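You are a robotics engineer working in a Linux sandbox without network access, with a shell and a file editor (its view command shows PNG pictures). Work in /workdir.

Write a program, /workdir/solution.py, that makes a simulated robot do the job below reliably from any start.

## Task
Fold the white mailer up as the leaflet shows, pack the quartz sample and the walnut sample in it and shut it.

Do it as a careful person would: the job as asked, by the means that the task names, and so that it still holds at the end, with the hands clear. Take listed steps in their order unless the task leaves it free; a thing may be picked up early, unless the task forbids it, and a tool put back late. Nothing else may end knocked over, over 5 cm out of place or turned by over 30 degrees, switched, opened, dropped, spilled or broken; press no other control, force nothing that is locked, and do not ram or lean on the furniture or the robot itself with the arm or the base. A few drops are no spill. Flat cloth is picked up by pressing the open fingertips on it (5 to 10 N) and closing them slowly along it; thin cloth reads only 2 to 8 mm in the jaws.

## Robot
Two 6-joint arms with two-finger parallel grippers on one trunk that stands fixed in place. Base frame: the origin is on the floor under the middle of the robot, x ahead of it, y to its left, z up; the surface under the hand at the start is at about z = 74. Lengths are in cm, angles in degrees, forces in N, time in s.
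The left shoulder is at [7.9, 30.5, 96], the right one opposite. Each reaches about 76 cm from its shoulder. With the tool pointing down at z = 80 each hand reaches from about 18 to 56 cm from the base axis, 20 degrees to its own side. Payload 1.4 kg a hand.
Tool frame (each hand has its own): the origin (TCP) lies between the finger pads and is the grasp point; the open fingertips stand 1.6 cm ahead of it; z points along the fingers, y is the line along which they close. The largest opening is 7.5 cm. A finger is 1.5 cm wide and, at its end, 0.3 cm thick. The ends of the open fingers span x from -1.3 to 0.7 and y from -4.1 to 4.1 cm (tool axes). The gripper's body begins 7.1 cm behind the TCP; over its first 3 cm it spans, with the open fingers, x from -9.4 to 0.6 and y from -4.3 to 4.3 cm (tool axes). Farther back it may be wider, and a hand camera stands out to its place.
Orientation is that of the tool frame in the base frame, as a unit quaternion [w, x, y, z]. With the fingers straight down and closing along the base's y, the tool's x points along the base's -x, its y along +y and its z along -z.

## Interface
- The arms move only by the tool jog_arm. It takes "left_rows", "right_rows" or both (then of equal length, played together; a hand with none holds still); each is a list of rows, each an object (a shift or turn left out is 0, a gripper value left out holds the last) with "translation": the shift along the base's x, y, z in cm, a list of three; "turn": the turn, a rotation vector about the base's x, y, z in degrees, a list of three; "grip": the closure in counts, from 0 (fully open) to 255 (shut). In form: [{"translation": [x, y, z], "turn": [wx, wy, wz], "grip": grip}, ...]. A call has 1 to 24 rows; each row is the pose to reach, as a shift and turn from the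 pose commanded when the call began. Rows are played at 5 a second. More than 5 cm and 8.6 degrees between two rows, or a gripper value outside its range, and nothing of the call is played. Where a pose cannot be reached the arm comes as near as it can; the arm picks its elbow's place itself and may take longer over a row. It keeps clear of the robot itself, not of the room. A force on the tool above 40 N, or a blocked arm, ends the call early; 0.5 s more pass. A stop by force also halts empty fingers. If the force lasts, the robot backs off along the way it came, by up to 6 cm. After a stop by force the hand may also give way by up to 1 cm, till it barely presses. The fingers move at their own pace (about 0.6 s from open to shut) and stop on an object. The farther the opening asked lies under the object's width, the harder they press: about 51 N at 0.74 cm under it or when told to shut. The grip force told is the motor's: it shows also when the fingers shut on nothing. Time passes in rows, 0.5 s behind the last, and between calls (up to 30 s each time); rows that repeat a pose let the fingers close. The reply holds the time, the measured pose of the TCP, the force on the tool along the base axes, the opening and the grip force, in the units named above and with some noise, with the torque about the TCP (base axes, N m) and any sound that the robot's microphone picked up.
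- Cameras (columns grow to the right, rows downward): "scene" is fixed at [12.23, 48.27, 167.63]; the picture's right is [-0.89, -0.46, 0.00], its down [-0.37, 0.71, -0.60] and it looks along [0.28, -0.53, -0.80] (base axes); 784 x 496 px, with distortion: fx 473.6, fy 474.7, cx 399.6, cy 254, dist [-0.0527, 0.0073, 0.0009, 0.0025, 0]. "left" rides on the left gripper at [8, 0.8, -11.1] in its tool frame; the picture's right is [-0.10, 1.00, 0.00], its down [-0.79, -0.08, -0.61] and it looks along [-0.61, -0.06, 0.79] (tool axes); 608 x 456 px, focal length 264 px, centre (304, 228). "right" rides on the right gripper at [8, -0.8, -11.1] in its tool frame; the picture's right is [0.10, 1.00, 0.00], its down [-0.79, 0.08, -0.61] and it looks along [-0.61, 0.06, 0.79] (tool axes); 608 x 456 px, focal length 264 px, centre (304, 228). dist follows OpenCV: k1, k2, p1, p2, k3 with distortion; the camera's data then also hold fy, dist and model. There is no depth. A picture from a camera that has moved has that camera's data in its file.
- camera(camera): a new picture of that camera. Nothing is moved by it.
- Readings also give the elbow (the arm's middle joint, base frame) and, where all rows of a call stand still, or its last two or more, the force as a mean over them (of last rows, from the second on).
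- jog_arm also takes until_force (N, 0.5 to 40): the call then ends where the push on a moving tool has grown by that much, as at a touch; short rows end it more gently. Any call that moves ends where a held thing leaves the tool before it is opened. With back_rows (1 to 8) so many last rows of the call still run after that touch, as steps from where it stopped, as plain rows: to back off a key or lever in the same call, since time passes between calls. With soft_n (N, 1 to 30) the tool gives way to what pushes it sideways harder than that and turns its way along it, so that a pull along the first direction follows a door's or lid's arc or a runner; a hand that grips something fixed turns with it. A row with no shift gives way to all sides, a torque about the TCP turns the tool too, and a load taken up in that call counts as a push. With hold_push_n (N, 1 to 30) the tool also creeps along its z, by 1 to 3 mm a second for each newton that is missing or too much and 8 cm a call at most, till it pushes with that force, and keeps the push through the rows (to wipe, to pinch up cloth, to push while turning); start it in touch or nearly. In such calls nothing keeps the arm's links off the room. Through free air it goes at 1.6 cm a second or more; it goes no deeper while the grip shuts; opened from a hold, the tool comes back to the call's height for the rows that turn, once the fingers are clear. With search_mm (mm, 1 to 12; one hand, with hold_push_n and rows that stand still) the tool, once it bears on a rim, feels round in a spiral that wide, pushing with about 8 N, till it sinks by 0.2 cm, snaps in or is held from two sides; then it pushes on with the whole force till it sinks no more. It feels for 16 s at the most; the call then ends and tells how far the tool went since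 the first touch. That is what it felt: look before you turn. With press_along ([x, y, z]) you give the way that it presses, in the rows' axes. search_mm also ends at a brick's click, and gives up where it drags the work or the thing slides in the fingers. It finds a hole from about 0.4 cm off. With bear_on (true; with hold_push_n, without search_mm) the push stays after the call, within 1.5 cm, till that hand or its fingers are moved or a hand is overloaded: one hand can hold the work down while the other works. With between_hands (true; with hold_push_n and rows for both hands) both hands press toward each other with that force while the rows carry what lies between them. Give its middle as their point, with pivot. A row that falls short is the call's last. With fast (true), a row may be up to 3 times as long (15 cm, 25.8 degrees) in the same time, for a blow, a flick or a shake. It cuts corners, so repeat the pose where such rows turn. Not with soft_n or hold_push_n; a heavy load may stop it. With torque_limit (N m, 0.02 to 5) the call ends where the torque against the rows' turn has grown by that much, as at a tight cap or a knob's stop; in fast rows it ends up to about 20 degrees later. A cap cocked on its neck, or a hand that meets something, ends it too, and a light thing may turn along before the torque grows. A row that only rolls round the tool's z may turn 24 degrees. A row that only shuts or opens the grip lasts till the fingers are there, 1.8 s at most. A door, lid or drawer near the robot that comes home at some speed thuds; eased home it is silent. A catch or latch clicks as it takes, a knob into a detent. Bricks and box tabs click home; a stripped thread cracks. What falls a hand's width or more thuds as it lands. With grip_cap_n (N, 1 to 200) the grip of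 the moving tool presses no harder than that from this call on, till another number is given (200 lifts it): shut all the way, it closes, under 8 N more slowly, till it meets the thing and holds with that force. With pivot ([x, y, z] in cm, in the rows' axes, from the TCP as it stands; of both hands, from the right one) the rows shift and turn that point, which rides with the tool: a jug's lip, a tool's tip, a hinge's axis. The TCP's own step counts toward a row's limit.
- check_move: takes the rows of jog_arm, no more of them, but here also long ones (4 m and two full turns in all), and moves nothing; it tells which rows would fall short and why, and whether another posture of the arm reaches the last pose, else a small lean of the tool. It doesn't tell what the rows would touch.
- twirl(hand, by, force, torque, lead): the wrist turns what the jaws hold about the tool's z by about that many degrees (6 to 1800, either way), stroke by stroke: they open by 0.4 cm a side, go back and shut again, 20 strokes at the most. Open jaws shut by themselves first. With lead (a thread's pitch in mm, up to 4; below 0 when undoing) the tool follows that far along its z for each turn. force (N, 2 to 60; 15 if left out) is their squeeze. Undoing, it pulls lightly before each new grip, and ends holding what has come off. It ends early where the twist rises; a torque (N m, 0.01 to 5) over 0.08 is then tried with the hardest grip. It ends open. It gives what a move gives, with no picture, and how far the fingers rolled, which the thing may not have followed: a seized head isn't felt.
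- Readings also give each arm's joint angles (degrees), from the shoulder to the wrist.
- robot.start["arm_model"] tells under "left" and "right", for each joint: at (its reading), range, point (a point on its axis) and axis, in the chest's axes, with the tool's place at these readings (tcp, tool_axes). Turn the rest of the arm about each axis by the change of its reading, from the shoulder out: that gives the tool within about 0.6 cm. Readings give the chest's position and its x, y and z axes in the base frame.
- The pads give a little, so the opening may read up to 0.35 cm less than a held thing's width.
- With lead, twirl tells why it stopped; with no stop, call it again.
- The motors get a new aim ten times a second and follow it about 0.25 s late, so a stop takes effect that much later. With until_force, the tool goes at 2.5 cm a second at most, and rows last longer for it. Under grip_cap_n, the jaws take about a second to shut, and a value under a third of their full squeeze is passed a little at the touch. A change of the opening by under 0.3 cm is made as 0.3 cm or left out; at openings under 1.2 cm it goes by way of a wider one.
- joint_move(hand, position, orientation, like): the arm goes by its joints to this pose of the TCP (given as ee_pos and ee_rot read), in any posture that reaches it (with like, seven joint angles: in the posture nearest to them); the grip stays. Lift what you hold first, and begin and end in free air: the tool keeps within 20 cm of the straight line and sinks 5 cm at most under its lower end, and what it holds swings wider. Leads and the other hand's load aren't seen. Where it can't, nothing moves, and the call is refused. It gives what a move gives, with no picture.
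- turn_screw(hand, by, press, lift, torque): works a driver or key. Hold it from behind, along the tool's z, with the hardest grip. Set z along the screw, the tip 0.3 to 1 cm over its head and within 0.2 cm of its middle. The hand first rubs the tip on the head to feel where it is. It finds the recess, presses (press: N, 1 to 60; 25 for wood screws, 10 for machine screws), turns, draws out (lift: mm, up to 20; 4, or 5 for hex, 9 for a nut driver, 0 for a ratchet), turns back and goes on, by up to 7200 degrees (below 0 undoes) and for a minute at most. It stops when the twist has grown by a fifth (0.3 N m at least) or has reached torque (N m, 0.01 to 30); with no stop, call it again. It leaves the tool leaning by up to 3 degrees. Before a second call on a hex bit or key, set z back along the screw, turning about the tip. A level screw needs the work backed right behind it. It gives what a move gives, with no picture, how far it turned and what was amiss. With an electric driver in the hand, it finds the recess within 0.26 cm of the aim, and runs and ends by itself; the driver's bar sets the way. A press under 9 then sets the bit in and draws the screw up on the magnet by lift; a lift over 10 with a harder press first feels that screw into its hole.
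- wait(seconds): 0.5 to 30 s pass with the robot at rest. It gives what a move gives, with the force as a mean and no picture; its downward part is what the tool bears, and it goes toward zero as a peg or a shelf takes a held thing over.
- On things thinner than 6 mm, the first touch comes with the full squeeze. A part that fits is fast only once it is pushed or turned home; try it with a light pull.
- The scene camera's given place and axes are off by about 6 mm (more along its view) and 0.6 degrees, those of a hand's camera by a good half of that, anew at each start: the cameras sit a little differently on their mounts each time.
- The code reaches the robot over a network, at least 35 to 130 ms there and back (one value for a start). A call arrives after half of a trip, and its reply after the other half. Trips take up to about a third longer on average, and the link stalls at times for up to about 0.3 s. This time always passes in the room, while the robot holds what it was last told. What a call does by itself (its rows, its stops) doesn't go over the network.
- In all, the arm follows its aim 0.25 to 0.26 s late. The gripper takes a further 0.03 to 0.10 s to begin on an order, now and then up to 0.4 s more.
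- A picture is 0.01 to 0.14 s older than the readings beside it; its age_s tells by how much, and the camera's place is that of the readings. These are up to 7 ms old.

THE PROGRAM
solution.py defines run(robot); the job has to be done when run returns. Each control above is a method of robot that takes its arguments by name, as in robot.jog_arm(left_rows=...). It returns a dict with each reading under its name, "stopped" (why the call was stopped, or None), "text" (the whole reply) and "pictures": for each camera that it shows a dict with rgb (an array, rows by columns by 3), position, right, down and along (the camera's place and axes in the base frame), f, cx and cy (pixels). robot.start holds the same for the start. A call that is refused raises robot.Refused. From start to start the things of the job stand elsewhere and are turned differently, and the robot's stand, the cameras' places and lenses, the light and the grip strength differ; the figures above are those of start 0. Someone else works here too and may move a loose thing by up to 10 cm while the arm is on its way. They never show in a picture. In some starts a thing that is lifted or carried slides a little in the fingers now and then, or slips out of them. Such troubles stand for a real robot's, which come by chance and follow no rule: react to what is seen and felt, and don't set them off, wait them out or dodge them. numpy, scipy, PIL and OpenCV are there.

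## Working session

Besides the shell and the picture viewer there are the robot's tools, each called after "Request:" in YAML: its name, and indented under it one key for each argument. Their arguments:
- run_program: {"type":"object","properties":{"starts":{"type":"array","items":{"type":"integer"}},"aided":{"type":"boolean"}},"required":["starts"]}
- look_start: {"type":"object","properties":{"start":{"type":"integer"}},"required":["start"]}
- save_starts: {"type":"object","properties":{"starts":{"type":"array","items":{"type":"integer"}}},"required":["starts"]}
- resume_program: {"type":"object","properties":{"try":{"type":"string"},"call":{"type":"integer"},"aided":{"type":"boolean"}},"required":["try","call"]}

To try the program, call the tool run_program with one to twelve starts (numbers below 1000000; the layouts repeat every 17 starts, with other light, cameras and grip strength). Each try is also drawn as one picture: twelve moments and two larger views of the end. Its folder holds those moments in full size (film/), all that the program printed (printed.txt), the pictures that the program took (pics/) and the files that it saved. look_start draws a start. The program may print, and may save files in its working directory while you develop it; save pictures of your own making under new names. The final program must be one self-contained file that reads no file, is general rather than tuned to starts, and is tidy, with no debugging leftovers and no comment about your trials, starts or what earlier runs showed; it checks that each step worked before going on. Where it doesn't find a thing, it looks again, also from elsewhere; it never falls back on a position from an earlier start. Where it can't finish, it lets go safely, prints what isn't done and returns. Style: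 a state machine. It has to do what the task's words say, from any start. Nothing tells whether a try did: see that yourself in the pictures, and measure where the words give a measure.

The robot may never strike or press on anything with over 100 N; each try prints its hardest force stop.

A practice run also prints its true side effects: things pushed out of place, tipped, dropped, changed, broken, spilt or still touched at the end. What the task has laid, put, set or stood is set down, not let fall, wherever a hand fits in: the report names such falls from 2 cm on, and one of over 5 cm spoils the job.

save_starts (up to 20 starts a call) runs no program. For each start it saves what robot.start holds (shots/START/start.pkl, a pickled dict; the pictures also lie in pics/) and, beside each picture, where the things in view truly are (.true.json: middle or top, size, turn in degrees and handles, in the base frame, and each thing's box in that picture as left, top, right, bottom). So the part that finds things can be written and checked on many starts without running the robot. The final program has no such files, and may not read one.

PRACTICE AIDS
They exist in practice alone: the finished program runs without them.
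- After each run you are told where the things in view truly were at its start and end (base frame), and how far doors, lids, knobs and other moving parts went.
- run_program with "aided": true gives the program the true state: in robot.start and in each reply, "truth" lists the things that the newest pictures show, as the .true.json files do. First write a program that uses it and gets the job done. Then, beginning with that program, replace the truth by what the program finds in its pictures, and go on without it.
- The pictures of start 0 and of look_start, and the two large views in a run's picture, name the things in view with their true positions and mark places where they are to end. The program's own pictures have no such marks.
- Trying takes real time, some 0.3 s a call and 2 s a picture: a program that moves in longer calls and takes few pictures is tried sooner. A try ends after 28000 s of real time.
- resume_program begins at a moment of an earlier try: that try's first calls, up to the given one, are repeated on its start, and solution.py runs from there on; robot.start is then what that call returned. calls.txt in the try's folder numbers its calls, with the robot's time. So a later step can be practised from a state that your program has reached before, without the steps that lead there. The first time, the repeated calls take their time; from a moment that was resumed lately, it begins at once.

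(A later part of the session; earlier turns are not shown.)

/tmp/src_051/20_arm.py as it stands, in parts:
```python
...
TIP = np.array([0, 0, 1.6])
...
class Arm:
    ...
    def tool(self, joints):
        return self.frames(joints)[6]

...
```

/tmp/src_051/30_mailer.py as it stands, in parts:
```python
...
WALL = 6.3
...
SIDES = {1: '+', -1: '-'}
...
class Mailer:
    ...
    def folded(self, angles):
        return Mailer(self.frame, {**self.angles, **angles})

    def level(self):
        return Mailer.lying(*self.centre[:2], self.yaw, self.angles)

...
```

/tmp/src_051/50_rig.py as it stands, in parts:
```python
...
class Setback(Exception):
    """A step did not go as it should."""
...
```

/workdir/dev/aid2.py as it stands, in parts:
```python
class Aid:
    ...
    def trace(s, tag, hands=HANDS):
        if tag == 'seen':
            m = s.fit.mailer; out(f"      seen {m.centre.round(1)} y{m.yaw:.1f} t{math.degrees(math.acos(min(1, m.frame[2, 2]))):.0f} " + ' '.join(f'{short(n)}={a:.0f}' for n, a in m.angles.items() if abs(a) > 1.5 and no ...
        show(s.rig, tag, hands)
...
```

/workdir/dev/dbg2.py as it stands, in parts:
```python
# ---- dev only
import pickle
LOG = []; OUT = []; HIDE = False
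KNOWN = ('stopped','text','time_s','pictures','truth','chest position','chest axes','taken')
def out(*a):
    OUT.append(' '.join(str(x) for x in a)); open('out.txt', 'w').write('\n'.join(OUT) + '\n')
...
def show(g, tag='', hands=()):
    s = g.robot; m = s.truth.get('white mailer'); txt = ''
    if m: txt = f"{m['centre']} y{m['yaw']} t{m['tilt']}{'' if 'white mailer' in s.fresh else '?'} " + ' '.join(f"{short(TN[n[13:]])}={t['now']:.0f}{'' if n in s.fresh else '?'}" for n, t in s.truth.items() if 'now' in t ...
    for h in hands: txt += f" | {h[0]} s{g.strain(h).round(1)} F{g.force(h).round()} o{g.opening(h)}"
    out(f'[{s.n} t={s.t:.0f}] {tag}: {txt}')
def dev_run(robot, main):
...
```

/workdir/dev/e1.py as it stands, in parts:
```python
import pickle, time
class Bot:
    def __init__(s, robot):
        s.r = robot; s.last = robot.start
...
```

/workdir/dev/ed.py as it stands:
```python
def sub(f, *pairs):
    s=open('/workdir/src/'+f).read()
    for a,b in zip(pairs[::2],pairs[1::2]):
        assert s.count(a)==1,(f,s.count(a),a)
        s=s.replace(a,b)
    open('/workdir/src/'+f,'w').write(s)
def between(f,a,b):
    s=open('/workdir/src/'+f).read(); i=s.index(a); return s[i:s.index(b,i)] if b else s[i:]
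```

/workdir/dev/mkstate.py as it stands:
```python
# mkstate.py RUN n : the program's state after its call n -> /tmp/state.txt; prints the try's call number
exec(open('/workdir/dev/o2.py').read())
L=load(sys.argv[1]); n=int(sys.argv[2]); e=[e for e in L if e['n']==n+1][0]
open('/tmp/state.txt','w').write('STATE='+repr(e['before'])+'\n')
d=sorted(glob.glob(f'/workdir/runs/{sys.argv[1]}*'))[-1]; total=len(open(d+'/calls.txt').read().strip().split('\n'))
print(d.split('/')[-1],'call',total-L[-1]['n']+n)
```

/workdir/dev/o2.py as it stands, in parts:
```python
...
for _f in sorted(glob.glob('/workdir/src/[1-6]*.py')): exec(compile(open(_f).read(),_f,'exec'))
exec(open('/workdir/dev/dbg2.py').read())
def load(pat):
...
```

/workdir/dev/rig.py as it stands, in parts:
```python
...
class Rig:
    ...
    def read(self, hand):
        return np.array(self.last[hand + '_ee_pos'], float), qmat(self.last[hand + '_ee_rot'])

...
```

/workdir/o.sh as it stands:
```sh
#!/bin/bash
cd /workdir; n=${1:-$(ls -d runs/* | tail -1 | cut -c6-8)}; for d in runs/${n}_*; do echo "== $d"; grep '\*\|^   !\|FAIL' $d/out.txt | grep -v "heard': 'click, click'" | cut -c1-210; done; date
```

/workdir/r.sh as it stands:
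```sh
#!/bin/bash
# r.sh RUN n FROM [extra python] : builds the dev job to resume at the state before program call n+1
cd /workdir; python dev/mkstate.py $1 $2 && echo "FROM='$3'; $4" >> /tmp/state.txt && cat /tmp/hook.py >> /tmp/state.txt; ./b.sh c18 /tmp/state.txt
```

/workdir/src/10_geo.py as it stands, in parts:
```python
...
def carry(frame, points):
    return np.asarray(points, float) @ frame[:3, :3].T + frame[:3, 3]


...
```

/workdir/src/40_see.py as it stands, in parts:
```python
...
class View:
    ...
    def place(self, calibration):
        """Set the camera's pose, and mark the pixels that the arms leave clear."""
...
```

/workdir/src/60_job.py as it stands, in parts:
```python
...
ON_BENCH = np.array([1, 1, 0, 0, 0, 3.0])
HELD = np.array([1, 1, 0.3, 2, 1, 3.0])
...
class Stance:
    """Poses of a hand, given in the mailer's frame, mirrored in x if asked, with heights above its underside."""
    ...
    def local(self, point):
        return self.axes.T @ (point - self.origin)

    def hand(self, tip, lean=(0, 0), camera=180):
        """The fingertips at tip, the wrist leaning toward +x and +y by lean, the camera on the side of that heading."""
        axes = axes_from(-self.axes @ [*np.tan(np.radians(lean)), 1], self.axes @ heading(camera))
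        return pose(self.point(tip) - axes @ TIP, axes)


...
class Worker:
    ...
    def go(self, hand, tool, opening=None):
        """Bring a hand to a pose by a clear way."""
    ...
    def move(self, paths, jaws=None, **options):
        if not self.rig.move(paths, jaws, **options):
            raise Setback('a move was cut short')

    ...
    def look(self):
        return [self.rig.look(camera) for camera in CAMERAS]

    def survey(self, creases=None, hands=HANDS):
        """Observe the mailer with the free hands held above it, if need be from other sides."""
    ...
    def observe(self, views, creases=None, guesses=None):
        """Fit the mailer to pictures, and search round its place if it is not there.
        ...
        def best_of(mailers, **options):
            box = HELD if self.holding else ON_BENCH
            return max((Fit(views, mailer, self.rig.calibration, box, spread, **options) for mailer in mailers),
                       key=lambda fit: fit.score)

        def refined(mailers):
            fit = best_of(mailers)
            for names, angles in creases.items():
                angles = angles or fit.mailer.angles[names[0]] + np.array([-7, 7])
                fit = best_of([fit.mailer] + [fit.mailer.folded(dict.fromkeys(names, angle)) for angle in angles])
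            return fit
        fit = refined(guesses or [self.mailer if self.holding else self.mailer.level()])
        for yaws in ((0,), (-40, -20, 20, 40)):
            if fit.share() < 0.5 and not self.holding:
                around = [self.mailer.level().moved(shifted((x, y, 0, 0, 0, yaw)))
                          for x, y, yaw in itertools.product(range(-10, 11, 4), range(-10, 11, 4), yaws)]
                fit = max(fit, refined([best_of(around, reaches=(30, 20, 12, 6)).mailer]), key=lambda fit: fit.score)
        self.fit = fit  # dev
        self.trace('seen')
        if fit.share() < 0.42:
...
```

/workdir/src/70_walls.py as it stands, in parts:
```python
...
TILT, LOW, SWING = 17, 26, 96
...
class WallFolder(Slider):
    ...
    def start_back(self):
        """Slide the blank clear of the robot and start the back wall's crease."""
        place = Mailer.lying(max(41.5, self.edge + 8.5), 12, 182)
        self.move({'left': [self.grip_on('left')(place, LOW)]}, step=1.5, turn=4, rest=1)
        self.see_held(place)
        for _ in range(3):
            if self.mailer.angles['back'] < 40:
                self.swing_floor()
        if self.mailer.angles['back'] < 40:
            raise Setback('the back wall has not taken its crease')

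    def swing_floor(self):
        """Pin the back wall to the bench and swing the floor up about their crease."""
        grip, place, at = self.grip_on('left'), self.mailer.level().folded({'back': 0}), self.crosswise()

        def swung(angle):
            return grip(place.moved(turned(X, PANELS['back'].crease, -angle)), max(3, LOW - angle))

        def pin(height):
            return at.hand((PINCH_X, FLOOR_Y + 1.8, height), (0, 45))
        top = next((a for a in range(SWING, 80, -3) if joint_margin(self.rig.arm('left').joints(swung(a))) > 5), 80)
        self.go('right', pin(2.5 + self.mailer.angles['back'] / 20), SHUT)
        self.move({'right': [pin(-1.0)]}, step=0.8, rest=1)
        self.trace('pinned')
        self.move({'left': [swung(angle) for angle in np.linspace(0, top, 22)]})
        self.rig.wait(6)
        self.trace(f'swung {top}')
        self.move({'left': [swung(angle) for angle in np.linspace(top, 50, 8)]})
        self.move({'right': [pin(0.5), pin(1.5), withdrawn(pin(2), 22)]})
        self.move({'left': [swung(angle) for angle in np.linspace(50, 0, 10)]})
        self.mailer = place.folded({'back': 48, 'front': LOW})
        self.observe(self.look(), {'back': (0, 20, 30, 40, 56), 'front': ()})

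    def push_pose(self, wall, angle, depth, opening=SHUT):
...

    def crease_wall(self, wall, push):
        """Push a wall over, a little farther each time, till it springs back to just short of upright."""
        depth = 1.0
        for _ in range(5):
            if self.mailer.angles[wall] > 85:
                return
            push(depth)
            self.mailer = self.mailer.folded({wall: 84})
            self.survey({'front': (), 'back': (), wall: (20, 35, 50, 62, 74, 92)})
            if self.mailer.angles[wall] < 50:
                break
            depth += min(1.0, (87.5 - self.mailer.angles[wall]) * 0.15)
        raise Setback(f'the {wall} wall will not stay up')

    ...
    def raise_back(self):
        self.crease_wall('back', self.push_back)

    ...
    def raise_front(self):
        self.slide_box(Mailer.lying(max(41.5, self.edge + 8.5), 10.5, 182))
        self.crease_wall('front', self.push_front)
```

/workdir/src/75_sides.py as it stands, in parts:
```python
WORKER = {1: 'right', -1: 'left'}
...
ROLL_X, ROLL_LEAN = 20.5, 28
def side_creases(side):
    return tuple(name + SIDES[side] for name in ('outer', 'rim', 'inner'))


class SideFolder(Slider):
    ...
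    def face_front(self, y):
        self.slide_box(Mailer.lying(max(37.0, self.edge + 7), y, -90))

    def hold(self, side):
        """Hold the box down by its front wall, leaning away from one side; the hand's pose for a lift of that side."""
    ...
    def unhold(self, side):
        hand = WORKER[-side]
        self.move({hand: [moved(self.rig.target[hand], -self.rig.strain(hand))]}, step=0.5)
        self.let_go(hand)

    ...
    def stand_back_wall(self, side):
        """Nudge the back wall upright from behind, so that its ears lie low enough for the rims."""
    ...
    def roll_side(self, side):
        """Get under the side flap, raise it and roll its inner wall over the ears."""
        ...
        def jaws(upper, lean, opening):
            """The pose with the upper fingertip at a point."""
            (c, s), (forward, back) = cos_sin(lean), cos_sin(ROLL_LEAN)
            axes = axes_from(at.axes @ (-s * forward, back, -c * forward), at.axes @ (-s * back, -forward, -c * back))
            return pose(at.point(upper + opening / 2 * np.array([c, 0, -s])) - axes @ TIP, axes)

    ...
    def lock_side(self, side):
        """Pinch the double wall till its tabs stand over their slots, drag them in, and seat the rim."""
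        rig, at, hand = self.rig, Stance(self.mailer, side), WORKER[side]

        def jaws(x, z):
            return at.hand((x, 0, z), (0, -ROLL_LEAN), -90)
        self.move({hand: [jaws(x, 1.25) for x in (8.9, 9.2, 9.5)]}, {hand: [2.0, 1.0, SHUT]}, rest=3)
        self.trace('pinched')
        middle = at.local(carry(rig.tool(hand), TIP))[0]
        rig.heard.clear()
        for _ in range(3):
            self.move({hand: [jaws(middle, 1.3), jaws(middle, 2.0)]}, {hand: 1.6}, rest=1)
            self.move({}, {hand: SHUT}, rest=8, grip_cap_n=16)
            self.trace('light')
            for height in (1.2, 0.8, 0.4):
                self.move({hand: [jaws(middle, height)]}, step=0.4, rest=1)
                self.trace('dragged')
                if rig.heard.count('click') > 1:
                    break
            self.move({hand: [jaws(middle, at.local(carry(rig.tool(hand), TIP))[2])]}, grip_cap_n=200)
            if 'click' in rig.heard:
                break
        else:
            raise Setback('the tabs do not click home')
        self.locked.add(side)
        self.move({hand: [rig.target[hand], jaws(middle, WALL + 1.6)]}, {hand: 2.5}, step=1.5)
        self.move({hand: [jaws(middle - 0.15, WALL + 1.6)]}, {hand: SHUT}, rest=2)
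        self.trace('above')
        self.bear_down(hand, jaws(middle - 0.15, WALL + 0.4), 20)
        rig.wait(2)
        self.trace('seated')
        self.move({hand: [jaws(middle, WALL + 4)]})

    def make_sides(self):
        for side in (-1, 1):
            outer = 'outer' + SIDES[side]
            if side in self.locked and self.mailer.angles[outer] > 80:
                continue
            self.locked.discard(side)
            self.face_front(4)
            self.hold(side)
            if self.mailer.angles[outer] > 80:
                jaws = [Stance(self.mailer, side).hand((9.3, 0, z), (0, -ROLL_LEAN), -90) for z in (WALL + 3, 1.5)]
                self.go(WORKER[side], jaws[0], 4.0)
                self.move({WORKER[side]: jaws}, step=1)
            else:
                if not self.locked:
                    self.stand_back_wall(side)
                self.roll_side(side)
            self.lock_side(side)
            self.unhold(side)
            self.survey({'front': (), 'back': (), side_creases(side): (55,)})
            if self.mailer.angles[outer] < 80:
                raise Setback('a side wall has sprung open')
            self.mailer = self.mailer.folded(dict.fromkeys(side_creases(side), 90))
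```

```bash
cd /workdir; ./o.sh; cat src/80_lid.py
```

```text
== runs/055_start10
[2 t=0] *fold_ears: [41.1, 10.9, 74.1] y-179.0 t0 back=84 fe-=-11 fe+=-11 be+=-7 be-=-7
[80 t=585] *make_sides: [37.9, 4.4, 74.1] y-90.0 t0 back=71 fe-=85
* ['make_sides:1800', 'lock_side:1766', 'move:997']
[109 t=654] *SETBACK a move was cut short: [38.5, 5.2, 74.1] y-90.0 t0 back=85 r-=80 i-=100 | l s[0 0 0] F[-7 1 16] o0.88 | r s[-0.4 -0.8 -1.2] F[-0 0 1] o0.26
   ! 110  {'stops so far': '1, the hardest at 42 N'}
   ! 111  {'stops so far': '1, the hardest at 42 N'}
   ! 112  {'stops so far': '1, the hardest at 42 N'}
   ! 113  {'stops so far': '1, the hardest at 42 N'}
   ! 114  {'stops so far': '1, the hardest at 42 N'}
   ! 115  {'stops so far': '1, the hardest at 42 N'}
   ! 116  {'stops so far': '1, the hardest at 42 N'}
   ! 117  {'stops so far': '1, the hardest at 42 N'}
   ! 118  {'stops so far': '1, the hardest at 42 N'}
* [121] misfit [0 0.2] -0 {'r-': -10, 'i-': -24} share 0.84
[121 t=672] *make_sides: [38.5, 5.5, 74.1] y-90.0 t0 r-=80 i-=99
   ! 122  {'stops so far': '1, the hardest at 42 N'}
* [125] misfit [-0 0.1] -0 {'r-': -10, 'i-': -24} share 0.86
   ! 126  {'stops so far': '1, the hardest at 42 N'}
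   ! 127  {'stops so far': '1, the hardest at 42 N'}
   ! 128  {'stops so far': '1, the hardest at 42 N'}
   ! 129  {'stops so far': '1, the hardest at 42 N'}
   ! 130  {'stops so far': '1, the hardest at 42 N'}
   ! 131  {'stops so far': '1, the hardest at 42 N'}
   ! 132  {'stops so far': '1, the hardest at 42 N'}
* [135] misfit [0 0.2] -0 {'r-': -10, 'i-': -24} share 0.86
   ! 136  {'stops so far': '1, the hardest at 42 N'}
* [139] misfit [-0.1 0.2] -0 {'r-': -10, 'i-': -24} share 0.84
   ! 140  {'stops so far': '1, the hardest at 42 N'}
   ! 141  {'stops so far': '1, the hardest at 42 N'}
   ! 142  {'stops so far': '1, the hardest at 42 N'}
   ! 143  {'stops so far': '1, the hardest at 42 N'}
   ! 144  {'stops so far': '1, the hardest at 42 N'}
   ! 145  {'stops so far': '1, the hardest at 42 N'}
   ! 146  {'stops so far': '1, the hardest at 42 N'}
   ! 147  {'stops so far': '1, the hardest at 42 N'}
   ! 148  {'stops so far': '1, the hardest at 42 N'}
   ! 149  {'stops so far': '1, the hardest at 42 N'}
   ! 150  {'stops so far': '1, the hardest at 42 N'}
   ! 151  {'stops so far': '1, the hardest at 42 N'}
   ! 152  {'stops so far': '1, the hardest at 42 N'}
   ! 153  {'stops so far': '1, the hardest at 42 N'}
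   ! 154  {'stops so far': '1, the hardest at 42 N'}
   ! 155  {'stops so far': '1, the hardest at 42 N'}
   ! 156 stopped in row 2 (left hand): the force on the tool passed its limit at 42 N (the readings {'stops so far': '2, the hardest at 42 N'}
* ['make_sides:1800', 'lock_side:1766', 'move:997']
[156 t=734] *SETBACK a move was cut short: [38.5, 4.7, 74.2] y-90.0 t0 r-=80 i-=100 | l s[0 0 0] F[-6 3 16] o0.88 | r s[-0.3 -0.6 -1.4] F[0 -1 -0] o0.26
FAIL RuntimeError('stop') ['run:2043', 't:2145']
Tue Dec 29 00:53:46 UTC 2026
WING_R, WING_Z = 4.3, 11.6
TUCK, FORK_LEAN = 5.82, 55


class Closer(SideFolder, WallFolder):
    """Creases the tuck flap and the wings, and shuts the lid."""

    def fold_wing(self, side):
        """Push a wing round from behind till it nearly lies on the lid."""
        hand, name, place = WORKER[side], 'wing' + SIDES[side], self.held_box(WORKER[-side])
        at, lean = Stance(place, side), 68

        def push(angle):
            (c, s), gap = cos_sin(angle), np.interp(angle, (0, 150), (0.7, -0.2))
            back = at.axes @ heading(np.interp(angle, (20, 150), (-8, -42))) * cos_sin(lean)[1] + Z * cos_sin(lean)[0]
            axes = axes_from(-back, np.cross(back, Z) * side)
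            crease = carry(place.frames()['lid'], (side * WING_X, 11.95 + WING_Z - WALL, 0))
            tip = crease + at.axes @ (WING_R * c + gap * s, -WING_R * s + gap * c, 0)
            return pose(tip - axes @ TIP, axes)
        start = place.angles[name] - 30
        self.go(hand, push(start), SHUT)
        self.move({hand: [push(angle) for angle in np.linspace(start, 160, 44)]})
        self.rig.wait(6)
        self.trace('held')
        self.move({hand: [push(angle) for angle in np.linspace(160, 70, 12)] + [withdrawn(push(70), 3)]})
        self.mailer = place.folded({name: 88})

    def fold_wings(self):
        for side in (-1, 1):
            name = 'wing' + SIDES[side]
            for _ in range(4):
                if self.mailer.angles[name] > 76:
                    break
                self.face_front(0)
                self.hold(side)
                self.fold_wing(side)
                self.unhold(side)
                self.survey({'lid': (), name: (0, 45, 68)})
            else:
                raise Setback('a wing will not stay in')

    def on_lid(self, panel, radius, lid, tuck=0, gap=0.0):
        """A point outside the lid or the tuck flap, so far from its crease, as crosswise() counts places."""
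        frame = self.mailer.level().folded({'lid': lid, 'tuck': tuck}).frames()[panel]
        return self.crosswise().local(carry(frame, PANELS[panel].crease + (0, radius, -CARD / 2 - gap)))

    def lower_lid(self):
        """Bring the lid down, its wings inside the side walls, while a fingertip stops the front wall."""
        if self.mailer.angles['lid'] > 40:
            return
        self.slide_box(Mailer.lying(max(38.0, self.edge + 8.5), 7, 180))
        at, hand, mate = self.crosswise(), 'right', 'left'
        stop = at.hand((0, -FLOOR_Y, 5.0), (0, -68))

        def push(angle, gap=0.0):
            tip = self.on_lid('lid', np.interp(angle, (0, 40), (10.2, 8.8)), angle, gap=gap)
            return at.hand(tip, (0, np.interp(angle, (0, 90), (58, 20))))
        start = self.mailer.angles['lid']
        self.go(mate, withdrawn(stop, 2), SHUT)
        self.go(hand, push(start, 2.5), SHUT)
        self.confirm()
        self.move({mate: [stop], hand: [push(start, 0.6)]}, step=1)
        self.trace('stopped')
        self.move({hand: [push(angle) for angle in np.linspace(start, 62, 32)]})
        self.trace('lid 62')
        self.move({mate: [withdrawn(stop, 8)]})
        self.move({hand: [push(angle) for angle in np.linspace(62, 90, 12)]})
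        self.rig.wait(5)
        self.trace('down')
        self.move({hand: [push(angle) for angle in np.linspace(90, 45, 10)] + [push(45, 2.5)]})
        self.mailer = self.mailer.folded({'lid': 52})
        self.survey({'lid': (20, 36, 44, 60)})
        if self.mailer.angles['lid'] < 40:
            raise Setback('the lid has not taken its crease')

    def back_up(self):
        """Set two fingertips behind the back wall, unless they are there."""
        at, hand = self.crosswise(), 'right'
        stops = [at.hand((0, FLOOR_Y + 0.35, 5.3), (0, lean), camera) for lean in (72, 62, 50) for camera in (90, -90)]
        if min(apart(stop, self.rig.target[hand])[0] for stop in stops) > 1.2:
            stop = max(stops, key=lambda tool: min(1.5, self.merit(hand, [withdrawn(tool, 2), tool])))
            self.go(hand, withdrawn(stop, 2), 6.0)
            self.confirm()
            self.move({hand: [stop]}, step=1)

    def lead_tuck(self, jaws, way):
        """Take the jaws through states of the lid and the flap, aiming beyond by what the two hands give way."""
        rig, backward, backer, tucker = self.rig, self.crosswise().axes[:, 1], 'right', 'left'
        before = rig.strain(backer)
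        for a, b in zip(way, way[1:]):
            give = np.clip((rig.strain(tucker) - rig.strain(backer) + before) @ backward, 0, 1.5) * backward
            rows = [jaws(*state) for state in np.linspace(a, b, 7)[1:]]
            self.move({tucker: [moved(tool, give) for tool, _ in rows]}, {tucker: [width for _, width in rows]})
            self.trace(str(np.round(b)))

    def crease_tuck(self):
        """Catch the tuck flap's end under the fingers' slanted edges, bend it down and push it toward the hinge."""
        if self.mailer.angles['tuck'] > 45:
            return
        self.back_up()
        at, hand = self.crosswise(), 'left'

        def jaws(lid, tuck, lean):
            return at.hand(self.on_lid('tuck', TUCK, lid, tuck), (0, -lean), -90) @ pose((1.6, 0, 1.05)), 5.0
        start = self.mailer.angles['lid'], self.mailer.angles['tuck'], 0
        self.go(hand, moved(jaws(*start)[0], at.axes @ (0, -2, 2.5)), 5.0)
        self.lead_tuck(jaws, [start, start, (88, 0, 0), (87, 40, 0), (83, 50, 28), (68, 70, 32), (55, 90, 32), (44, 108, 32)])
        self.rig.wait(4)
        self.trace('held')
        rows = [jaws(*state)[0] for state in np.linspace((44, 108, 32), (58, 55, 32), 10)]
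        self.move({hand: rows + [moved(rows[-1], at.axes @ (0, -3, 1))]})
        self.mailer = self.mailer.folded({'lid': 50, 'tuck': 62})
        self.survey({'lid': (42, 58), 'tuck': (0, 25, 45)}, [hand])
        if self.mailer.angles['tuck'] < 45:
            raise Setback('the tuck flap has not taken its crease')

    def tuck_in(self):
        """Push the tuck flap in with one finger, and with the other press its crease down till it is behind the wall."""
        if self.tucked():
            return
        self.back_up()
        at, hand = self.crosswise(), 'left'
        across = np.array([0, *cos_sin(FORK_LEAN)])

        def jaws(lid, tuck, radius, slack):
            lower = self.on_lid('tuck', radius, lid, tuck)
            width = (self.on_lid('tuck', 0, lid, tuck) - lower) @ across + slack
            return at.hand(lower + across * width / 2, (0, -FORK_LEAN)), width
        start = self.mailer.angles['lid'], self.mailer.angles['tuck'], 4.2, 2.0
        tool, width = jaws(*start)
        self.go(hand, withdrawn(tool, 2.5), width)
        self.lead_tuck(jaws, [start, start, (52, 82, 4.2, 2.0), (52, 100, 4.2, 1.8), (50, 110, 4.2, 1.2), (52, 110, 4.2, 0),
                              (60, 109, 3.7, 0), (68, 105, 3.2, 0.1)])
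        away = moved(self.rig.target[hand], at.axes @ (across + (0, -2, 0.3)))
        self.move({hand: [*(between(self.rig.target[hand], away, share) for share in (0.2, 0.4, 0.6, 0.8, 1)), withdrawn(away, 2)]},
                  {hand: self.rig.jaws[hand] + np.array([0.4, 0.8, 1.2, 1.6, 2, 2])})
        self.trace('let go')
        self.mailer = self.mailer.folded({'lid': 68, 'tuck': 98})
        self.survey({'lid': (44, 52, 60, 76, 88), 'tuck': (66, 85)}, [hand])
        if not self.tucked():
            raise Setback('the tuck flap is not behind the front wall')

    def tucked(self):
        """Whether the tuck flap's end is below the front wall's top, and not outside it."""
        _, y, z = self.on_lid('tuck', TUCK, self.mailer.angles['lid'], self.mailer.angles['tuck'])
        return z < WALL and y > -FLOOR_Y - 0.5

    def press_lid(self):
        at, hand = self.crosswise(), 'left'

        def press(angle, gap=0.0):
            return at.hand(self.on_lid('lid', 9.3, angle, gap=gap), (0, -10))
        self.go(hand, press(self.mailer.angles['lid'], 2.5), SHUT)
        self.move({hand: [press(angle) for angle in np.linspace(self.mailer.angles['lid'], 90, 6)]}, step=1)
        self.bear_down(hand, press(90), 15)
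        self.rig.wait(6)
        self.trace('pressed')
        self.move({hand: [press(90, 5)]}, step=1)
        self.mailer = self.mailer.folded({'lid': 90, 'tuck': 90})
        self.survey({'lid': (55, 70, 80), 'tuck': ()})
        if self.mailer.angles['lid'] < 87:
            raise Setback('the lid does not stay shut')
```

```bash
cd /workdir; grep -v "^   ! [0-9]*  {'stops so" runs/055_start10/out.txt | cut -c1-200 | sed -n 1,75p
```

```text
[2 t=0] *fold_ears: [41.1, 10.9, 74.1] y-179.0 t0 back=84 fe-=-11 fe+=-11 be+=-7 be-=-7
SAVE 2
      seen [41 11 74.2] y-178.9 t0 back=85 (0.73 of 296)
[10 t=413] seen: [41.1, 10.9, 74.1] y-179.0 t0 back=84 fe-=-11 fe+=-11 be+=-7 be-=-7?
      seen [37.4 4.3 74.2] y-90.6 t0 back=81 (0.79 of 330)
[21 t=437] seen: [37.3, 4.1, 74.1] y-91.0 t0 back=81 fe-=-11 fe+=-11 be+=-7 be-=-7
      seen [37.4 4.3 74.2] y-90.7 t0 front=85 back=81 (0.75 of 292)
[25 t=442] seen: [37.3, 4.1, 74.1] y-91.0 t0 back=81 fe-=-11 fe+=-11 be+=-7? be-=-7
[35 t=472] held: [37.6, 4.0, 74.2] y-90.0 t0 back=74 fe-=-11 fe+=-11 be+=149 be-=-7? | l s[0 0.2 -0.5] F[-2 4 13] o0.22 | r s[0.3 -0.1 0.1] F[-1 -1 2] o0.0
[41 t=496] held: [37.6, 4.0, 74.2] y-90.0 t0 back=74 fe-=-11 fe+=152 be-=-7 | l s[0 0.2 -0.5] F[-2 4 13] o0.22 | r s[-0.1 0.1 0.1] F[1 -0 -1] o0.0
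      seen [37.7 4.1 74.2] y-90.5 t0 back=74 (0.84 of 448)
[50 t=510] seen: [37.6, 3.8, 74.1] y-91.0 t0 back=74 fe-=-11 be-=-7
      seen [37.6 4 74.2] y-90.5 t0 back=74 (0.79 of 354)
[54 t=516] seen: [37.6, 3.8, 74.1] y-91.0 t0 back=74 fe-=-11 be-=-7?
[65 t=548] held: [37.8, 4.1, 74.1] y-90.0 t0 back=71 fe-=-11 be-=156 | l s[0.2 0.1 0] F[0 1 2] o0.0 | r s[-0 -0.3 -0.6] F[-2 -6 16] o0.26
[71 t=572] held: [37.9, 4.2, 74.2] y-90.0 t0 back=71 fe-=145 | l s[-0.2 -0.2 0.1] F[2 0 -1] o0.0 | r s[-0 -0.3 -0.7] F[-2 -6 14] o0.26
      seen [37.9 4.6 74.2] y-90.1 t0 back=71 fe-=85 (0.89 of 482)
[80 t=585] seen: [37.9, 4.4, 74.1] y-90.0 t0 back=71 fe-=85
[80 t=585] *make_sides: [37.9, 4.4, 74.1] y-90.0 t0 back=71 fe-=85
SAVE 80
      seen [37.8 4.6 74.2] y-90.1 t0 back=71 fe-=85 (0.86 of 389)
[84 t=591] seen: [37.9, 4.4, 74.1] y-90.0 t0 back=71 fe-=85
[93 t=610] nudged: [38.1, 4.6, 74.2] y-90.0 t0 fe-=85 | l s[-0.1 0 0] F[4 0 -1] o0.0 | r s[-0 -0.2 -0.6] F[-2 -4 15] o0.24
[98 t=624] lowered: [38.4, 4.8, 74.2] y-90.0 t0 back=82 fe-=85 o-=13 r-=14 i-=13 | l s[-0.3 -0.4 0.1] F[1 4 -2] o0.0 | r s[-0.2 -0.4 -1] F[-3 -12 19] o0.26
[101 t=634] upright: [38.4, 5.0, 74.2] y-90.0 t0 back=81 r-=41 i-=12 | l s[-0.2 -0.3 0.1] F[-0 2 2] o5.62 | r s[-0.2 -0.6 -1] F[-2 -8 18] o0.26
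[102 t=640] bend 120: [38.4, 5.0, 74.1] y-90.0 t0 back=82 r-=81 i-=36 | l s[-0.5 -0.6 -0.1] F[-3 4 5] o4.82 | r s[-0.2 -0.6 -1] F[-2 -10 18] o0.26
[103 t=644] bend 160: [38.4, 5.0, 74.1] y-90.0 t0 back=84 i-=67 | l s[-0.6 -0.1 -0.3] F[-0 2 3] o3.04 | r s[-0.2 -0.6 -1] F[-2 -7 17] o0.26
[104 t=646] pinched: [38.5, 5.0, 74.1] y-90.0 t0 back=84 r-=72 i-=108 | l s[-0.6 0.1 -0.5] F[-2 0 12] o0.85 | r s[-0.2 -0.6 -1] F[-2 -7 18] o0.26
[106 t=650] light: [38.5, 5.2, 74.2] y-90.0 t0 back=84 r-=76 i-=105 | l s[0 -0 0.1] F[2 0 0] o0.88 | r s[-0.3 -0.7 -1] F[-1 -6 16] o0.26
[107 t=652] dragged: [38.5, 5.2, 74.1] y-90.0 t0 back=84 r-=76 i-=104 | l s[0.1 -0.1 -0.5] F[-5 2 18] o0.88 | r s[-0.3 -0.7 -1] F[-3 -6 17] o0.26
[108 t=652] dragged: [38.5, 5.2, 74.1] y-90.0 t0 back=84 r-=77 i-=103 | l s[0.1 -0.3 -0.6] F[-9 2 29] o0.88 | r s[-0.3 -0.7 -1] F[-2 -6 16] o0.26
   ! 109 stopped in row 2 (left hand): the force on the tool passed its limit at 42 N (the readings {'heard': 'click, click', 'stops so far': '1, the hardest at 42 N'}
* ['make_sides:1800', 'lock_side:1766', 'move:997']
[109 t=654] *SETBACK a move was cut short: [38.5, 5.2, 74.1] y-90.0 t0 back=85 r-=80 i-=100 | l s[0 0 0] F[-7 1 16] o0.88 | r s[-0.4 -0.8 -1.2] F[-0 0 1] o0.26
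      seen [38.5 5.7 74.2] y-90.4 t0 o+=-2 r+=2 i+=2 fe-=83 r-=70 i-=75 (0.84 of 358)
[121 t=672] seen: [38.5, 5.5, 74.1] y-90.0 t0 r-=80 i-=99
* [121] misfit [0 0.2] -0 {'r-': -10, 'i-': -24} share 0.84
[121 t=672] *make_sides: [38.5, 5.5, 74.1] y-90.0 t0 r-=80 i-=99
SAVE 121
      seen [38.5 5.6 74.2] y-90.5 t0 o+=-2 r+=2 i+=2 fe-=82 r-=70 i-=75 (0.86 of 284)
[125 t=682] seen: [38.5, 5.5, 74.1] y-90.0 t0 r-=80 i-=99
* [125] misfit [-0 0.1] -0 {'r-': -10, 'i-': -24} share 0.86
      seen [38 4.3 74.2] y-89.2 t0 o+=-2 r+=2 i+=2 fe-=82 r-=70 i-=75 (0.86 of 384)
[135 t=700] seen: [38.0, 4.1, 74.1] y-89.0 t0 r-=80 i-=99
* [135] misfit [0 0.2] -0 {'r-': -10, 'i-': -24} share 0.86
      seen [37.9 4.3 74.2] y-89.1 t0 o+=-2 r+=2 i+=2 fe-=82 r-=70 i-=75 (0.84 of 307)
[139 t=705] seen: [38.0, 4.1, 74.1] y-89.0 t0 r-=80 i-=99?
* [139] misfit [-0.1 0.2] -0 {'r-': -10, 'i-': -24} share 0.84
[151 t=727] pinched: [38.5, 4.7, 74.1] y-90.0 t0 r-=80 i-=100 | l s[0.3 -0.3 0.4] F[-0 0 3] o0.86 | r s[-0.2 -0.6 -1.3] F[-1 -4 11] o0.26
[153 t=731] light: [38.5, 4.7, 74.2] y-89.0 t0 r-=80 i-=100 | l s[0.3 -0.1 0.5] F[1 -0 0] o0.88 | r s[-0.2 -0.6 -1.3] F[-1 -4 12] o0.26
[154 t=732] dragged: [38.5, 4.7, 74.1] y-89.0 t0 r-=80 i-=100 | l s[0.3 -0.1 -0.1] F[-7 2 23] o0.88 | r s[-0.3 -0.6 -1.3] F[-1 -2 11] o0.26
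[155 t=734] dragged: [38.5, 4.7, 74.1] y-89.0 t0 r-=80 i-=100 | l s[0.5 -0.2 -0.1] F[-10 3 31] o0.88 | r s[-0.3 -0.6 -1.3] F[-2 -3 9] o0.26
   ! 156 stopped in row 2 (left hand): the force on the tool passed its limit at 42 N (the readings {'stops so far': '2, the hardest at 42 N'}
* ['make_sides:1800', 'lock_side:1766', 'move:997']
[156 t=734] *SETBACK a move was cut short: [38.5, 4.7, 74.2] y-90.0 t0 r-=80 i-=100 | l s[0 0 0] F[-6 3 16] o0.88 | r s[-0.3 -0.6 -1.4] F[0 -1 -0] o0.26
FAIL RuntimeError('stop') ['run:2043', 't:2145']
```

```bash
cd /workdir; python - <<'E'
exec(open('dev/ed.py').read())
sub('75_sides.py',
"""        rig.heard.clear()
        for _ in range(3):
            self.move({hand: [jaws(middle, 1.3), jaws(middle, 2.0)]}, {hand: 1.6}, rest=1)
""","""        for _ in range(3):
            self.move({hand: [jaws(middle, 1.3), jaws(middle, 2.0)]}, {hand: 1.6}, rest=1)
""",
"""                self.move({hand: [jaws(middle, height)]}, step=0.4, rest=1)
                self.trace('dragged')
                if rig.heard.count('click') > 1:
                    break
            self.move({hand: [jaws(middle, at.local(carry(rig.tool(hand), TIP))[2])]}, grip_cap_n=200)
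            if 'click' in rig.heard:
                break
        else:
            raise Setback('the tabs do not click home')
        self.locked.add(side)
""","""                going = rig.move({hand: [jaws(middle, height)]}, step=0.2, rest=1)
                self.trace('dragged')
                if not going or rig.heard.count('click') > 1:
                    break
            self.move({hand: [jaws(middle, at.local(carry(rig.tool(hand), TIP))[2])]}, grip_cap_n=200)
            if 'click' in rig.heard:
                break
""",
"""        self.move({hand: [jaws(middle, WALL + 4)]})
""","""        self.move({hand: [jaws(middle, WALL + 4)]})
        if 'click' not in rig.heard:
            raise Setback('the tabs do not click home')
""",
"""            if side in self.locked and self.mailer.angles[outer] > 80:
                continue
            self.locked.discard(side)
            self.face_front(4)
""","""            if side in self.locked and self.mailer.angles[outer] > 80:
                continue
            self.locked.discard(side)
            self.face_front(4)
""",
"""                self.roll_side(side)
            self.lock_side(side)
            self.unhold(side)
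""","""                self.rig.heard.clear()
                self.roll_side(side)
            self.lock_side(side)
            self.locked.add(side)
            self.unhold(side)
""")
sub('60_job.py',
"""            box = HELD if self.holding else ON_BENCH
""","""            box = HELD if guesses and self.holding else ON_BENCH
""",
"fit = refined(guesses or [self.mailer if self.holding else self.mailer.level()])","fit = refined(guesses or [self.mailer.level()])")
sub('70_walls.py',
"""        self.mailer = place.folded({'back': 48, 'front': LOW})
        self.observe(self.look(), {'back': (0, 20, 30, 40, 56), 'front': ()})
""","""        self.mailer = place.folded({'back': 48, 'front': LOW})
        self.observe(self.look(), {'back': (0, 20, 30, 40, 56), 'front': ()}, [self.mailer])
""",
"""    def crease_wall(self, wall, push):
        \"\"\"Push a wall over, a little farther each time, till it springs back to just short of upright.\"\"\"
        depth = 1.0
""","""    def crease_wall(self, wall, push, depth):
        \"\"\"Push a wall over, a little farther each time, till it springs back to just short of upright.\"\"\"
""",
"self.crease_wall('back', self.push_back)","self.crease_wall('back', self.push_back, 1.4)",
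"self.crease_wall('front', self.push_front)","self.crease_wall('front', self.push_front, 1.0)")
s=open('dev/dbg2.py').read()
s=s.replace("'chest axes','taken')","'chest axes','taken','stops so far')").replace("out(f'[{s.n} t={s.t:.0f}] {tag}: {txt}')","out(f'[{s.n} t={s.t:.0f}' + (f' w{(time.time() - T0) / 60:.1f}' if tag[0] == '*' else '') + f'] {tag}: {txt}')").replace("import pickle\n","import pickle, time\nT0 = time.time()\n")
open('dev/dbg2.py','w').write(s)
E
sed -n '/def lock_side/,$p' src/75_sides.py
```

```text
    def lock_side(self, side):
        """Pinch the double wall till its tabs stand over their slots, drag them in, and seat the rim."""
        rig, at, hand = self.rig, Stance(self.mailer, side), WORKER[side]

        def jaws(x, z):
            return at.hand((x, 0, z), (0, -ROLL_LEAN), -90)
        self.move({hand: [jaws(x, 1.25) for x in (8.9, 9.2, 9.5)]}, {hand: [2.0, 1.0, SHUT]}, rest=3)
        self.trace('pinched')
        middle = at.local(carry(rig.tool(hand), TIP))[0]
        for _ in range(3):
            self.move({hand: [jaws(middle, 1.3), jaws(middle, 2.0)]}, {hand: 1.6}, rest=1)
            self.move({}, {hand: SHUT}, rest=8, grip_cap_n=16)
            self.trace('light')
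            for height in (1.2, 0.8, 0.4):
                going = rig.move({hand: [jaws(middle, height)]}, step=0.2, rest=1)
                self.trace('dragged')
                if not going or rig.heard.count('click') > 1:
                    break
            self.move({hand: [jaws(middle, at.local(carry(rig.tool(hand), TIP))[2])]}, grip_cap_n=200)
            if 'click' in rig.heard:
                break
        self.move({hand: [rig.target[hand], jaws(middle, WALL + 1.6)]}, {hand: 2.5}, step=1.5)
        self.move({hand: [jaws(middle - 0.15, WALL + 1.6)]}, {hand: SHUT}, rest=2)
        self.trace('above')
        self.bear_down(hand, jaws(middle - 0.15, WALL + 0.4), 20)
        rig.wait(2)
        self.trace('seated')
        self.move({hand: [jaws(middle, WALL + 4)]})
        if 'click' not in rig.heard:
            raise Setback('the tabs do not click home')

    def make_sides(self):
        for side in (-1, 1):
            outer = 'outer' + SIDES[side]
            if side in self.locked and self.mailer.angles[outer] > 80:
                continue
            self.locked.discard(side)
            self.face_front(4)
            self.hold(side)
            if self.mailer.angles[outer] > 80:
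                jaws = [Stance(self.mailer, side).hand((9.3, 0, z), (0, -ROLL_LEAN), -90) for z in (WALL + 3, 1.5)]
                self.go(WORKER[side], jaws[0], 4.0)
                self.move({WORKER[side]: jaws}, step=1)
            else:
                if not self.locked:
                    self.stand_back_wall(side)
                self.rig.heard.clear()
                self.roll_side(side)
            self.lock_side(side)
            self.locked.add(side)
            self.unhold(side)
            self.survey({'front': (), 'back': (), side_creases(side): (55,)})
            if self.mailer.angles[outer] < 80:
                raise Setback('a side wall has sprung open')
            self.mailer = self.mailer.folded(dict.fromkeys(side_creases(side), 90))
```

```bash
cd /workdir; python - <<'E'
exec(open('dev/ed.py').read())
sub('75_sides.py',
"""        if 'click' not in rig.heard:
            raise Setback('the tabs do not click home')
""","",
between('75_sides.py',"    def make_sides",None),
'''    def make_sides(self):
        for side in (-1, 1):
            outer = 'outer' + SIDES[side]
            standing = self.mailer.angles[outer] > 80
            if standing and side in self.locked:
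                continue
            self.locked.discard(side)
            self.face_front(4)
            self.hold(side)
            if standing:
                jaws = [Stance(self.mailer, side).hand((9.3, 0, z), (0, -ROLL_LEAN), -90) for z in (WALL + 3, 1.5)]
                self.go(WORKER[side], jaws[0], 4.0)
                self.move({WORKER[side]: jaws}, step=1)
            else:
                if not self.locked:
                    self.stand_back_wall(side)
                self.rig.heard.clear()
                self.roll_side(side)
            self.lock_side(side)
            self.unhold(side)
            self.survey({'front': (), 'back': (), side_creases(side): (55,)})
            if self.mailer.angles[outer] < 80:
                raise Setback('a side wall has sprung open')
            if not standing and 'click' not in self.rig.heard:
                raise Setback('the tabs have not clicked home')
            self.locked.add(side)
            self.mailer = self.mailer.folded(dict.fromkeys(side_creases(side), 90))


''')
E
./r.sh 054 81 fold_ears "MAXSB=2"
```

```text
054_start10 call 184
```

Request:
resume_program:
  try: "054_start10"
  call: 184
  aided: true

```text
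start 10: the program ran to its end; ended at 1269 s after 416 calls; force stops 0; side effects: none; picture: runs/056_start10/film.png
truly, at the start (base frame, cm): white mailer middle [31.3, -10.9, 74.1], turned -129.0 degrees; quartz sample middle [33.0, 28.2, 74.9], turned 170.0 degrees; white mailer inside top [31.7, -11.1, 74.3], turned -129.0 degrees; walnut sample middle [26.2, -50.2, 74.9], turned -145.0 degrees; white mailer right lid wing middle [37.9, -30.5, 74.1], turned to 0.0 degrees (shut 90.0, open 0.0); white mailer right back ear middle [30.5, -25.7, 74.1], turned to 0.0 degrees (shut 90.0, open 0.0); white mailer lid middle [44.9, -21.9, 74.1], turned to -0.0 degrees (shut 90.0, open 0.0); white mailer back wall middle [38.2, -16.5, 74.1], turned to -0.0 degrees (shut 90.0, open 0.0); white mailer right outer wall middle [23.1, -21.0, 74.1], turned to -0.0 degrees (shut 90.0, open 0.0); white mailer right wall top middle [20.9, -23.7, 74.1], turned to 0.0 degrees (shut 90.0, open 0.0); white mailer right inner wall middle [18.8, -26.3, 74.1], turned to 0.0 degrees (shut 90.0, open 0.0); white mailer tuck flap middle [51.3, -27.1, 74.1], turned to -0.0 degrees (shut 90.0, open 0.0); white mailer right front ear middle [17.0, -14.7, 74.1], turned to -0.0 degrees (shut 90.0, open 0.0); white mailer left lid wing middle [51.9, -13.4, 74.1], turned to 0.0 degrees (shut 90.0, open 0.0); white mailer left back ear middle [45.6, -7.1, 74.1], turned to 0.0 degrees (shut 90.0, open 0.0); white mailer front wall middle [24.5, -5.3, 74.1], turned to 0.0 degrees (shut 90.0, open 0.0)
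truly, at the end (base frame, cm): white mailer middle [37.8, 6.8, 74.1], turned -180.0 degrees; white mailer front wall middle [37.8, 12.5, 77.3], turned to 89.4 degrees (shut 90.0, open 0.0); white mailer right wall top middle [28.3, 6.8, 80.5], turned to 81.7 degrees (shut 90.0, open 0.0); white mailer right outer wall middle [28.0, 6.8, 77.3], turned to 89.6 degrees (shut 90.0, open 0.0); white mailer lid middle [37.8, 6.8, 80.2], turned to 91.5 degrees (shut 90.0, open 0.0); white mailer left wall top middle [47.4, 6.9, 80.4], turned to 92.1 degrees (shut 90.0, open 0.0); mailer leaflet middle [69.3, -50.8, 87.3], turned -103.0 degrees
truly, parts that move: white mailer right lid wing turns from 90 (shut) to 0 (open) degrees: 0 at the start, 0 to 160.9 on the way, 94.7 at the end; white mailer right back ear turns from 90 (shut) to 0 (open) degrees: 0 at the start, -7.1 to 149 on the way, 89.5 at the end; white mailer lid turns from 90 (shut) to 0 (open) degrees: -0 at the start, -3.7 to 91.5 on the way, 91.5 at the end; white mailer back wall turns from 90 (shut) to 0 (open) degrees: -0 at the start, -0 to 91.2 on the way, 90.9 at the end; white mailer right outer wall turns from 90 (shut) to 0 (open) degrees: -0 at the start, -0 to 90.4 on the way, 89.6 at the end; white mailer right wall top turns from 90 (shut) to 0 (open) degrees: 0 at the start, 0 to 99.4 on the way, 81.7 at the end; white mailer right inner wall turns from 90 (shut) to 0 (open) degrees: 0 at the start, 0 to 105.2 on the way, 97.6 at the end; white mailer tuck flap turns from 90 (shut) to 0 (open) degrees: -0 at the start, -0 to 105.7 on the way, 88.1 at the end
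Done: the mailer is folded, packed and shut.
```

```bash
cd /workdir; ./o.sh
```

```text
== runs/056_start10
[2 t=0 w0.0] *fold_ears: [41.1, 10.9, 74.1] y-179.0 t0 back=84 fe-=-11 fe+=-11 be+=-7 be-=-7
[80 t=585 w6.6] *make_sides: [37.9, 4.2, 74.1] y-90.0 t0 back=71 fe-=85
* [188] misfit [0.1 0.2] 0 {'r+': 9, 'i+': -8} share 0.77
[188 t=793 w14.0] *pack_samples: [37.9, 3.5, 74.1] y-90.0 t0 r+=81 i+=98
* [192] misfit [-0 0.2] 0 {'r+': 9, 'i+': -8} share 0.74
* [202] misfit [0 0.2] 0 {'r+': 9, 'i+': -8} share 0.81
* [219] misfit [-0 0.2] 0 {'r+': 9, 'i+': -8} share 0.80
* [223] misfit [-0.1 0.2] 0 {'r+': 9, 'i+': -8} share 0.76
* [233] misfit [0 0.1] -0 {'r+': 9, 'i+': -8} share 0.80
* [251] misfit [0 0.2] -0 {'r+': 9, 'i+': -8} share 0.85
[251 t=931 w16.6] *fold_wings: [41.1, 3.1, 74.1] y-127.0 t0 r+=81 i+=98
* q[42.1, 4.7] in[-1.9 -0.2 1] t0 w[40.6, 3.1] in[0.3 -0.4 2.8] t0
* [255] misfit [-0 0.1] -0 {'r+': 9, 'i+': -8} share 0.80
* [265] misfit [0 0.2] 0 {'r+': 9} share 0.74
* [269] misfit [-0.1 0.2] 0 {'r+': 9} share 0.74
* [290] misfit [0 0.2] 0 {'r+': 9} share 0.78
* [294] misfit [-0 0.2] 0 {'r+': 8} share 0.78
* [314] misfit [0 0.2] 0 {'r+': 9} share 0.78
[314 t=1062 w20.8] *lower_lid: [37.5, 0.2, 74.1] y-91.0 t0 w+=95 w-=94 r+=81 i+=98?
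* [318] misfit [0 0.1] 0 {'r+': 9} share 0.76
* [328] misfit [0 0.1] -0 {'r+': 8} share 0.82
* [333] misfit [-0 0.1] -1 {'r+': 8} share 0.78
* [343] misfit [0.1 0.2] -0 {'r+': 8} share 0.88
* [348] misfit [-0.3 0.1] 0 {'r+': 8} share 0.91
* [360] misfit [-0.1 0.2] -0 {'r+': 8} share 0.83
[360 t=1153 w22.9] *crease_tuck: [37.8, 7.0, 74.1] y-179.0 t0 lid=53 w+=95 w-=94 r+=82 i+=98
* [364] misfit [-0.1 0.1] -0 {'r+': 8} share 0.80
* [379] misfit [0 0.2] 0 {'r+': 8} share 0.78
[379 t=1184 w23.8] *tuck_in: [37.8, 6.7, 74.1] y-180.0 t0 tuck=58 lid=50 w+=95 w-=94? r+=82 i+=98
* [392] misfit [0 0.1] 0 {'r+': 8} share 0.80
[392 t=1211 w24.6] *press_lid: [37.8, 6.8, 74.1] y-180.0 t0 tuck=103 lid=69 w+=95 w-=94? r+=82 i+=98
* [407] misfit [0.1 0.2] 0 {'r+': 8} share 0.86
[413 t=1269 w25.7] *end: [37.8, 6.8, 74.1] y-180.0 t0 tuck=88? lid=92 w+=95? w-=94? r+=82 i+=98? | l s[0.1 0.1 0] F[0 1 -0] o0.0 | r s[0.1 -0.1 -0.1] F[0 -1 0] o5.98
* q[39.7, 6.9] in[-1.9 -0.1 1] t0 w[37.6, 7.0] in[0.2 -0.2 2.8] t0
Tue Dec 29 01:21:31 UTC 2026
```

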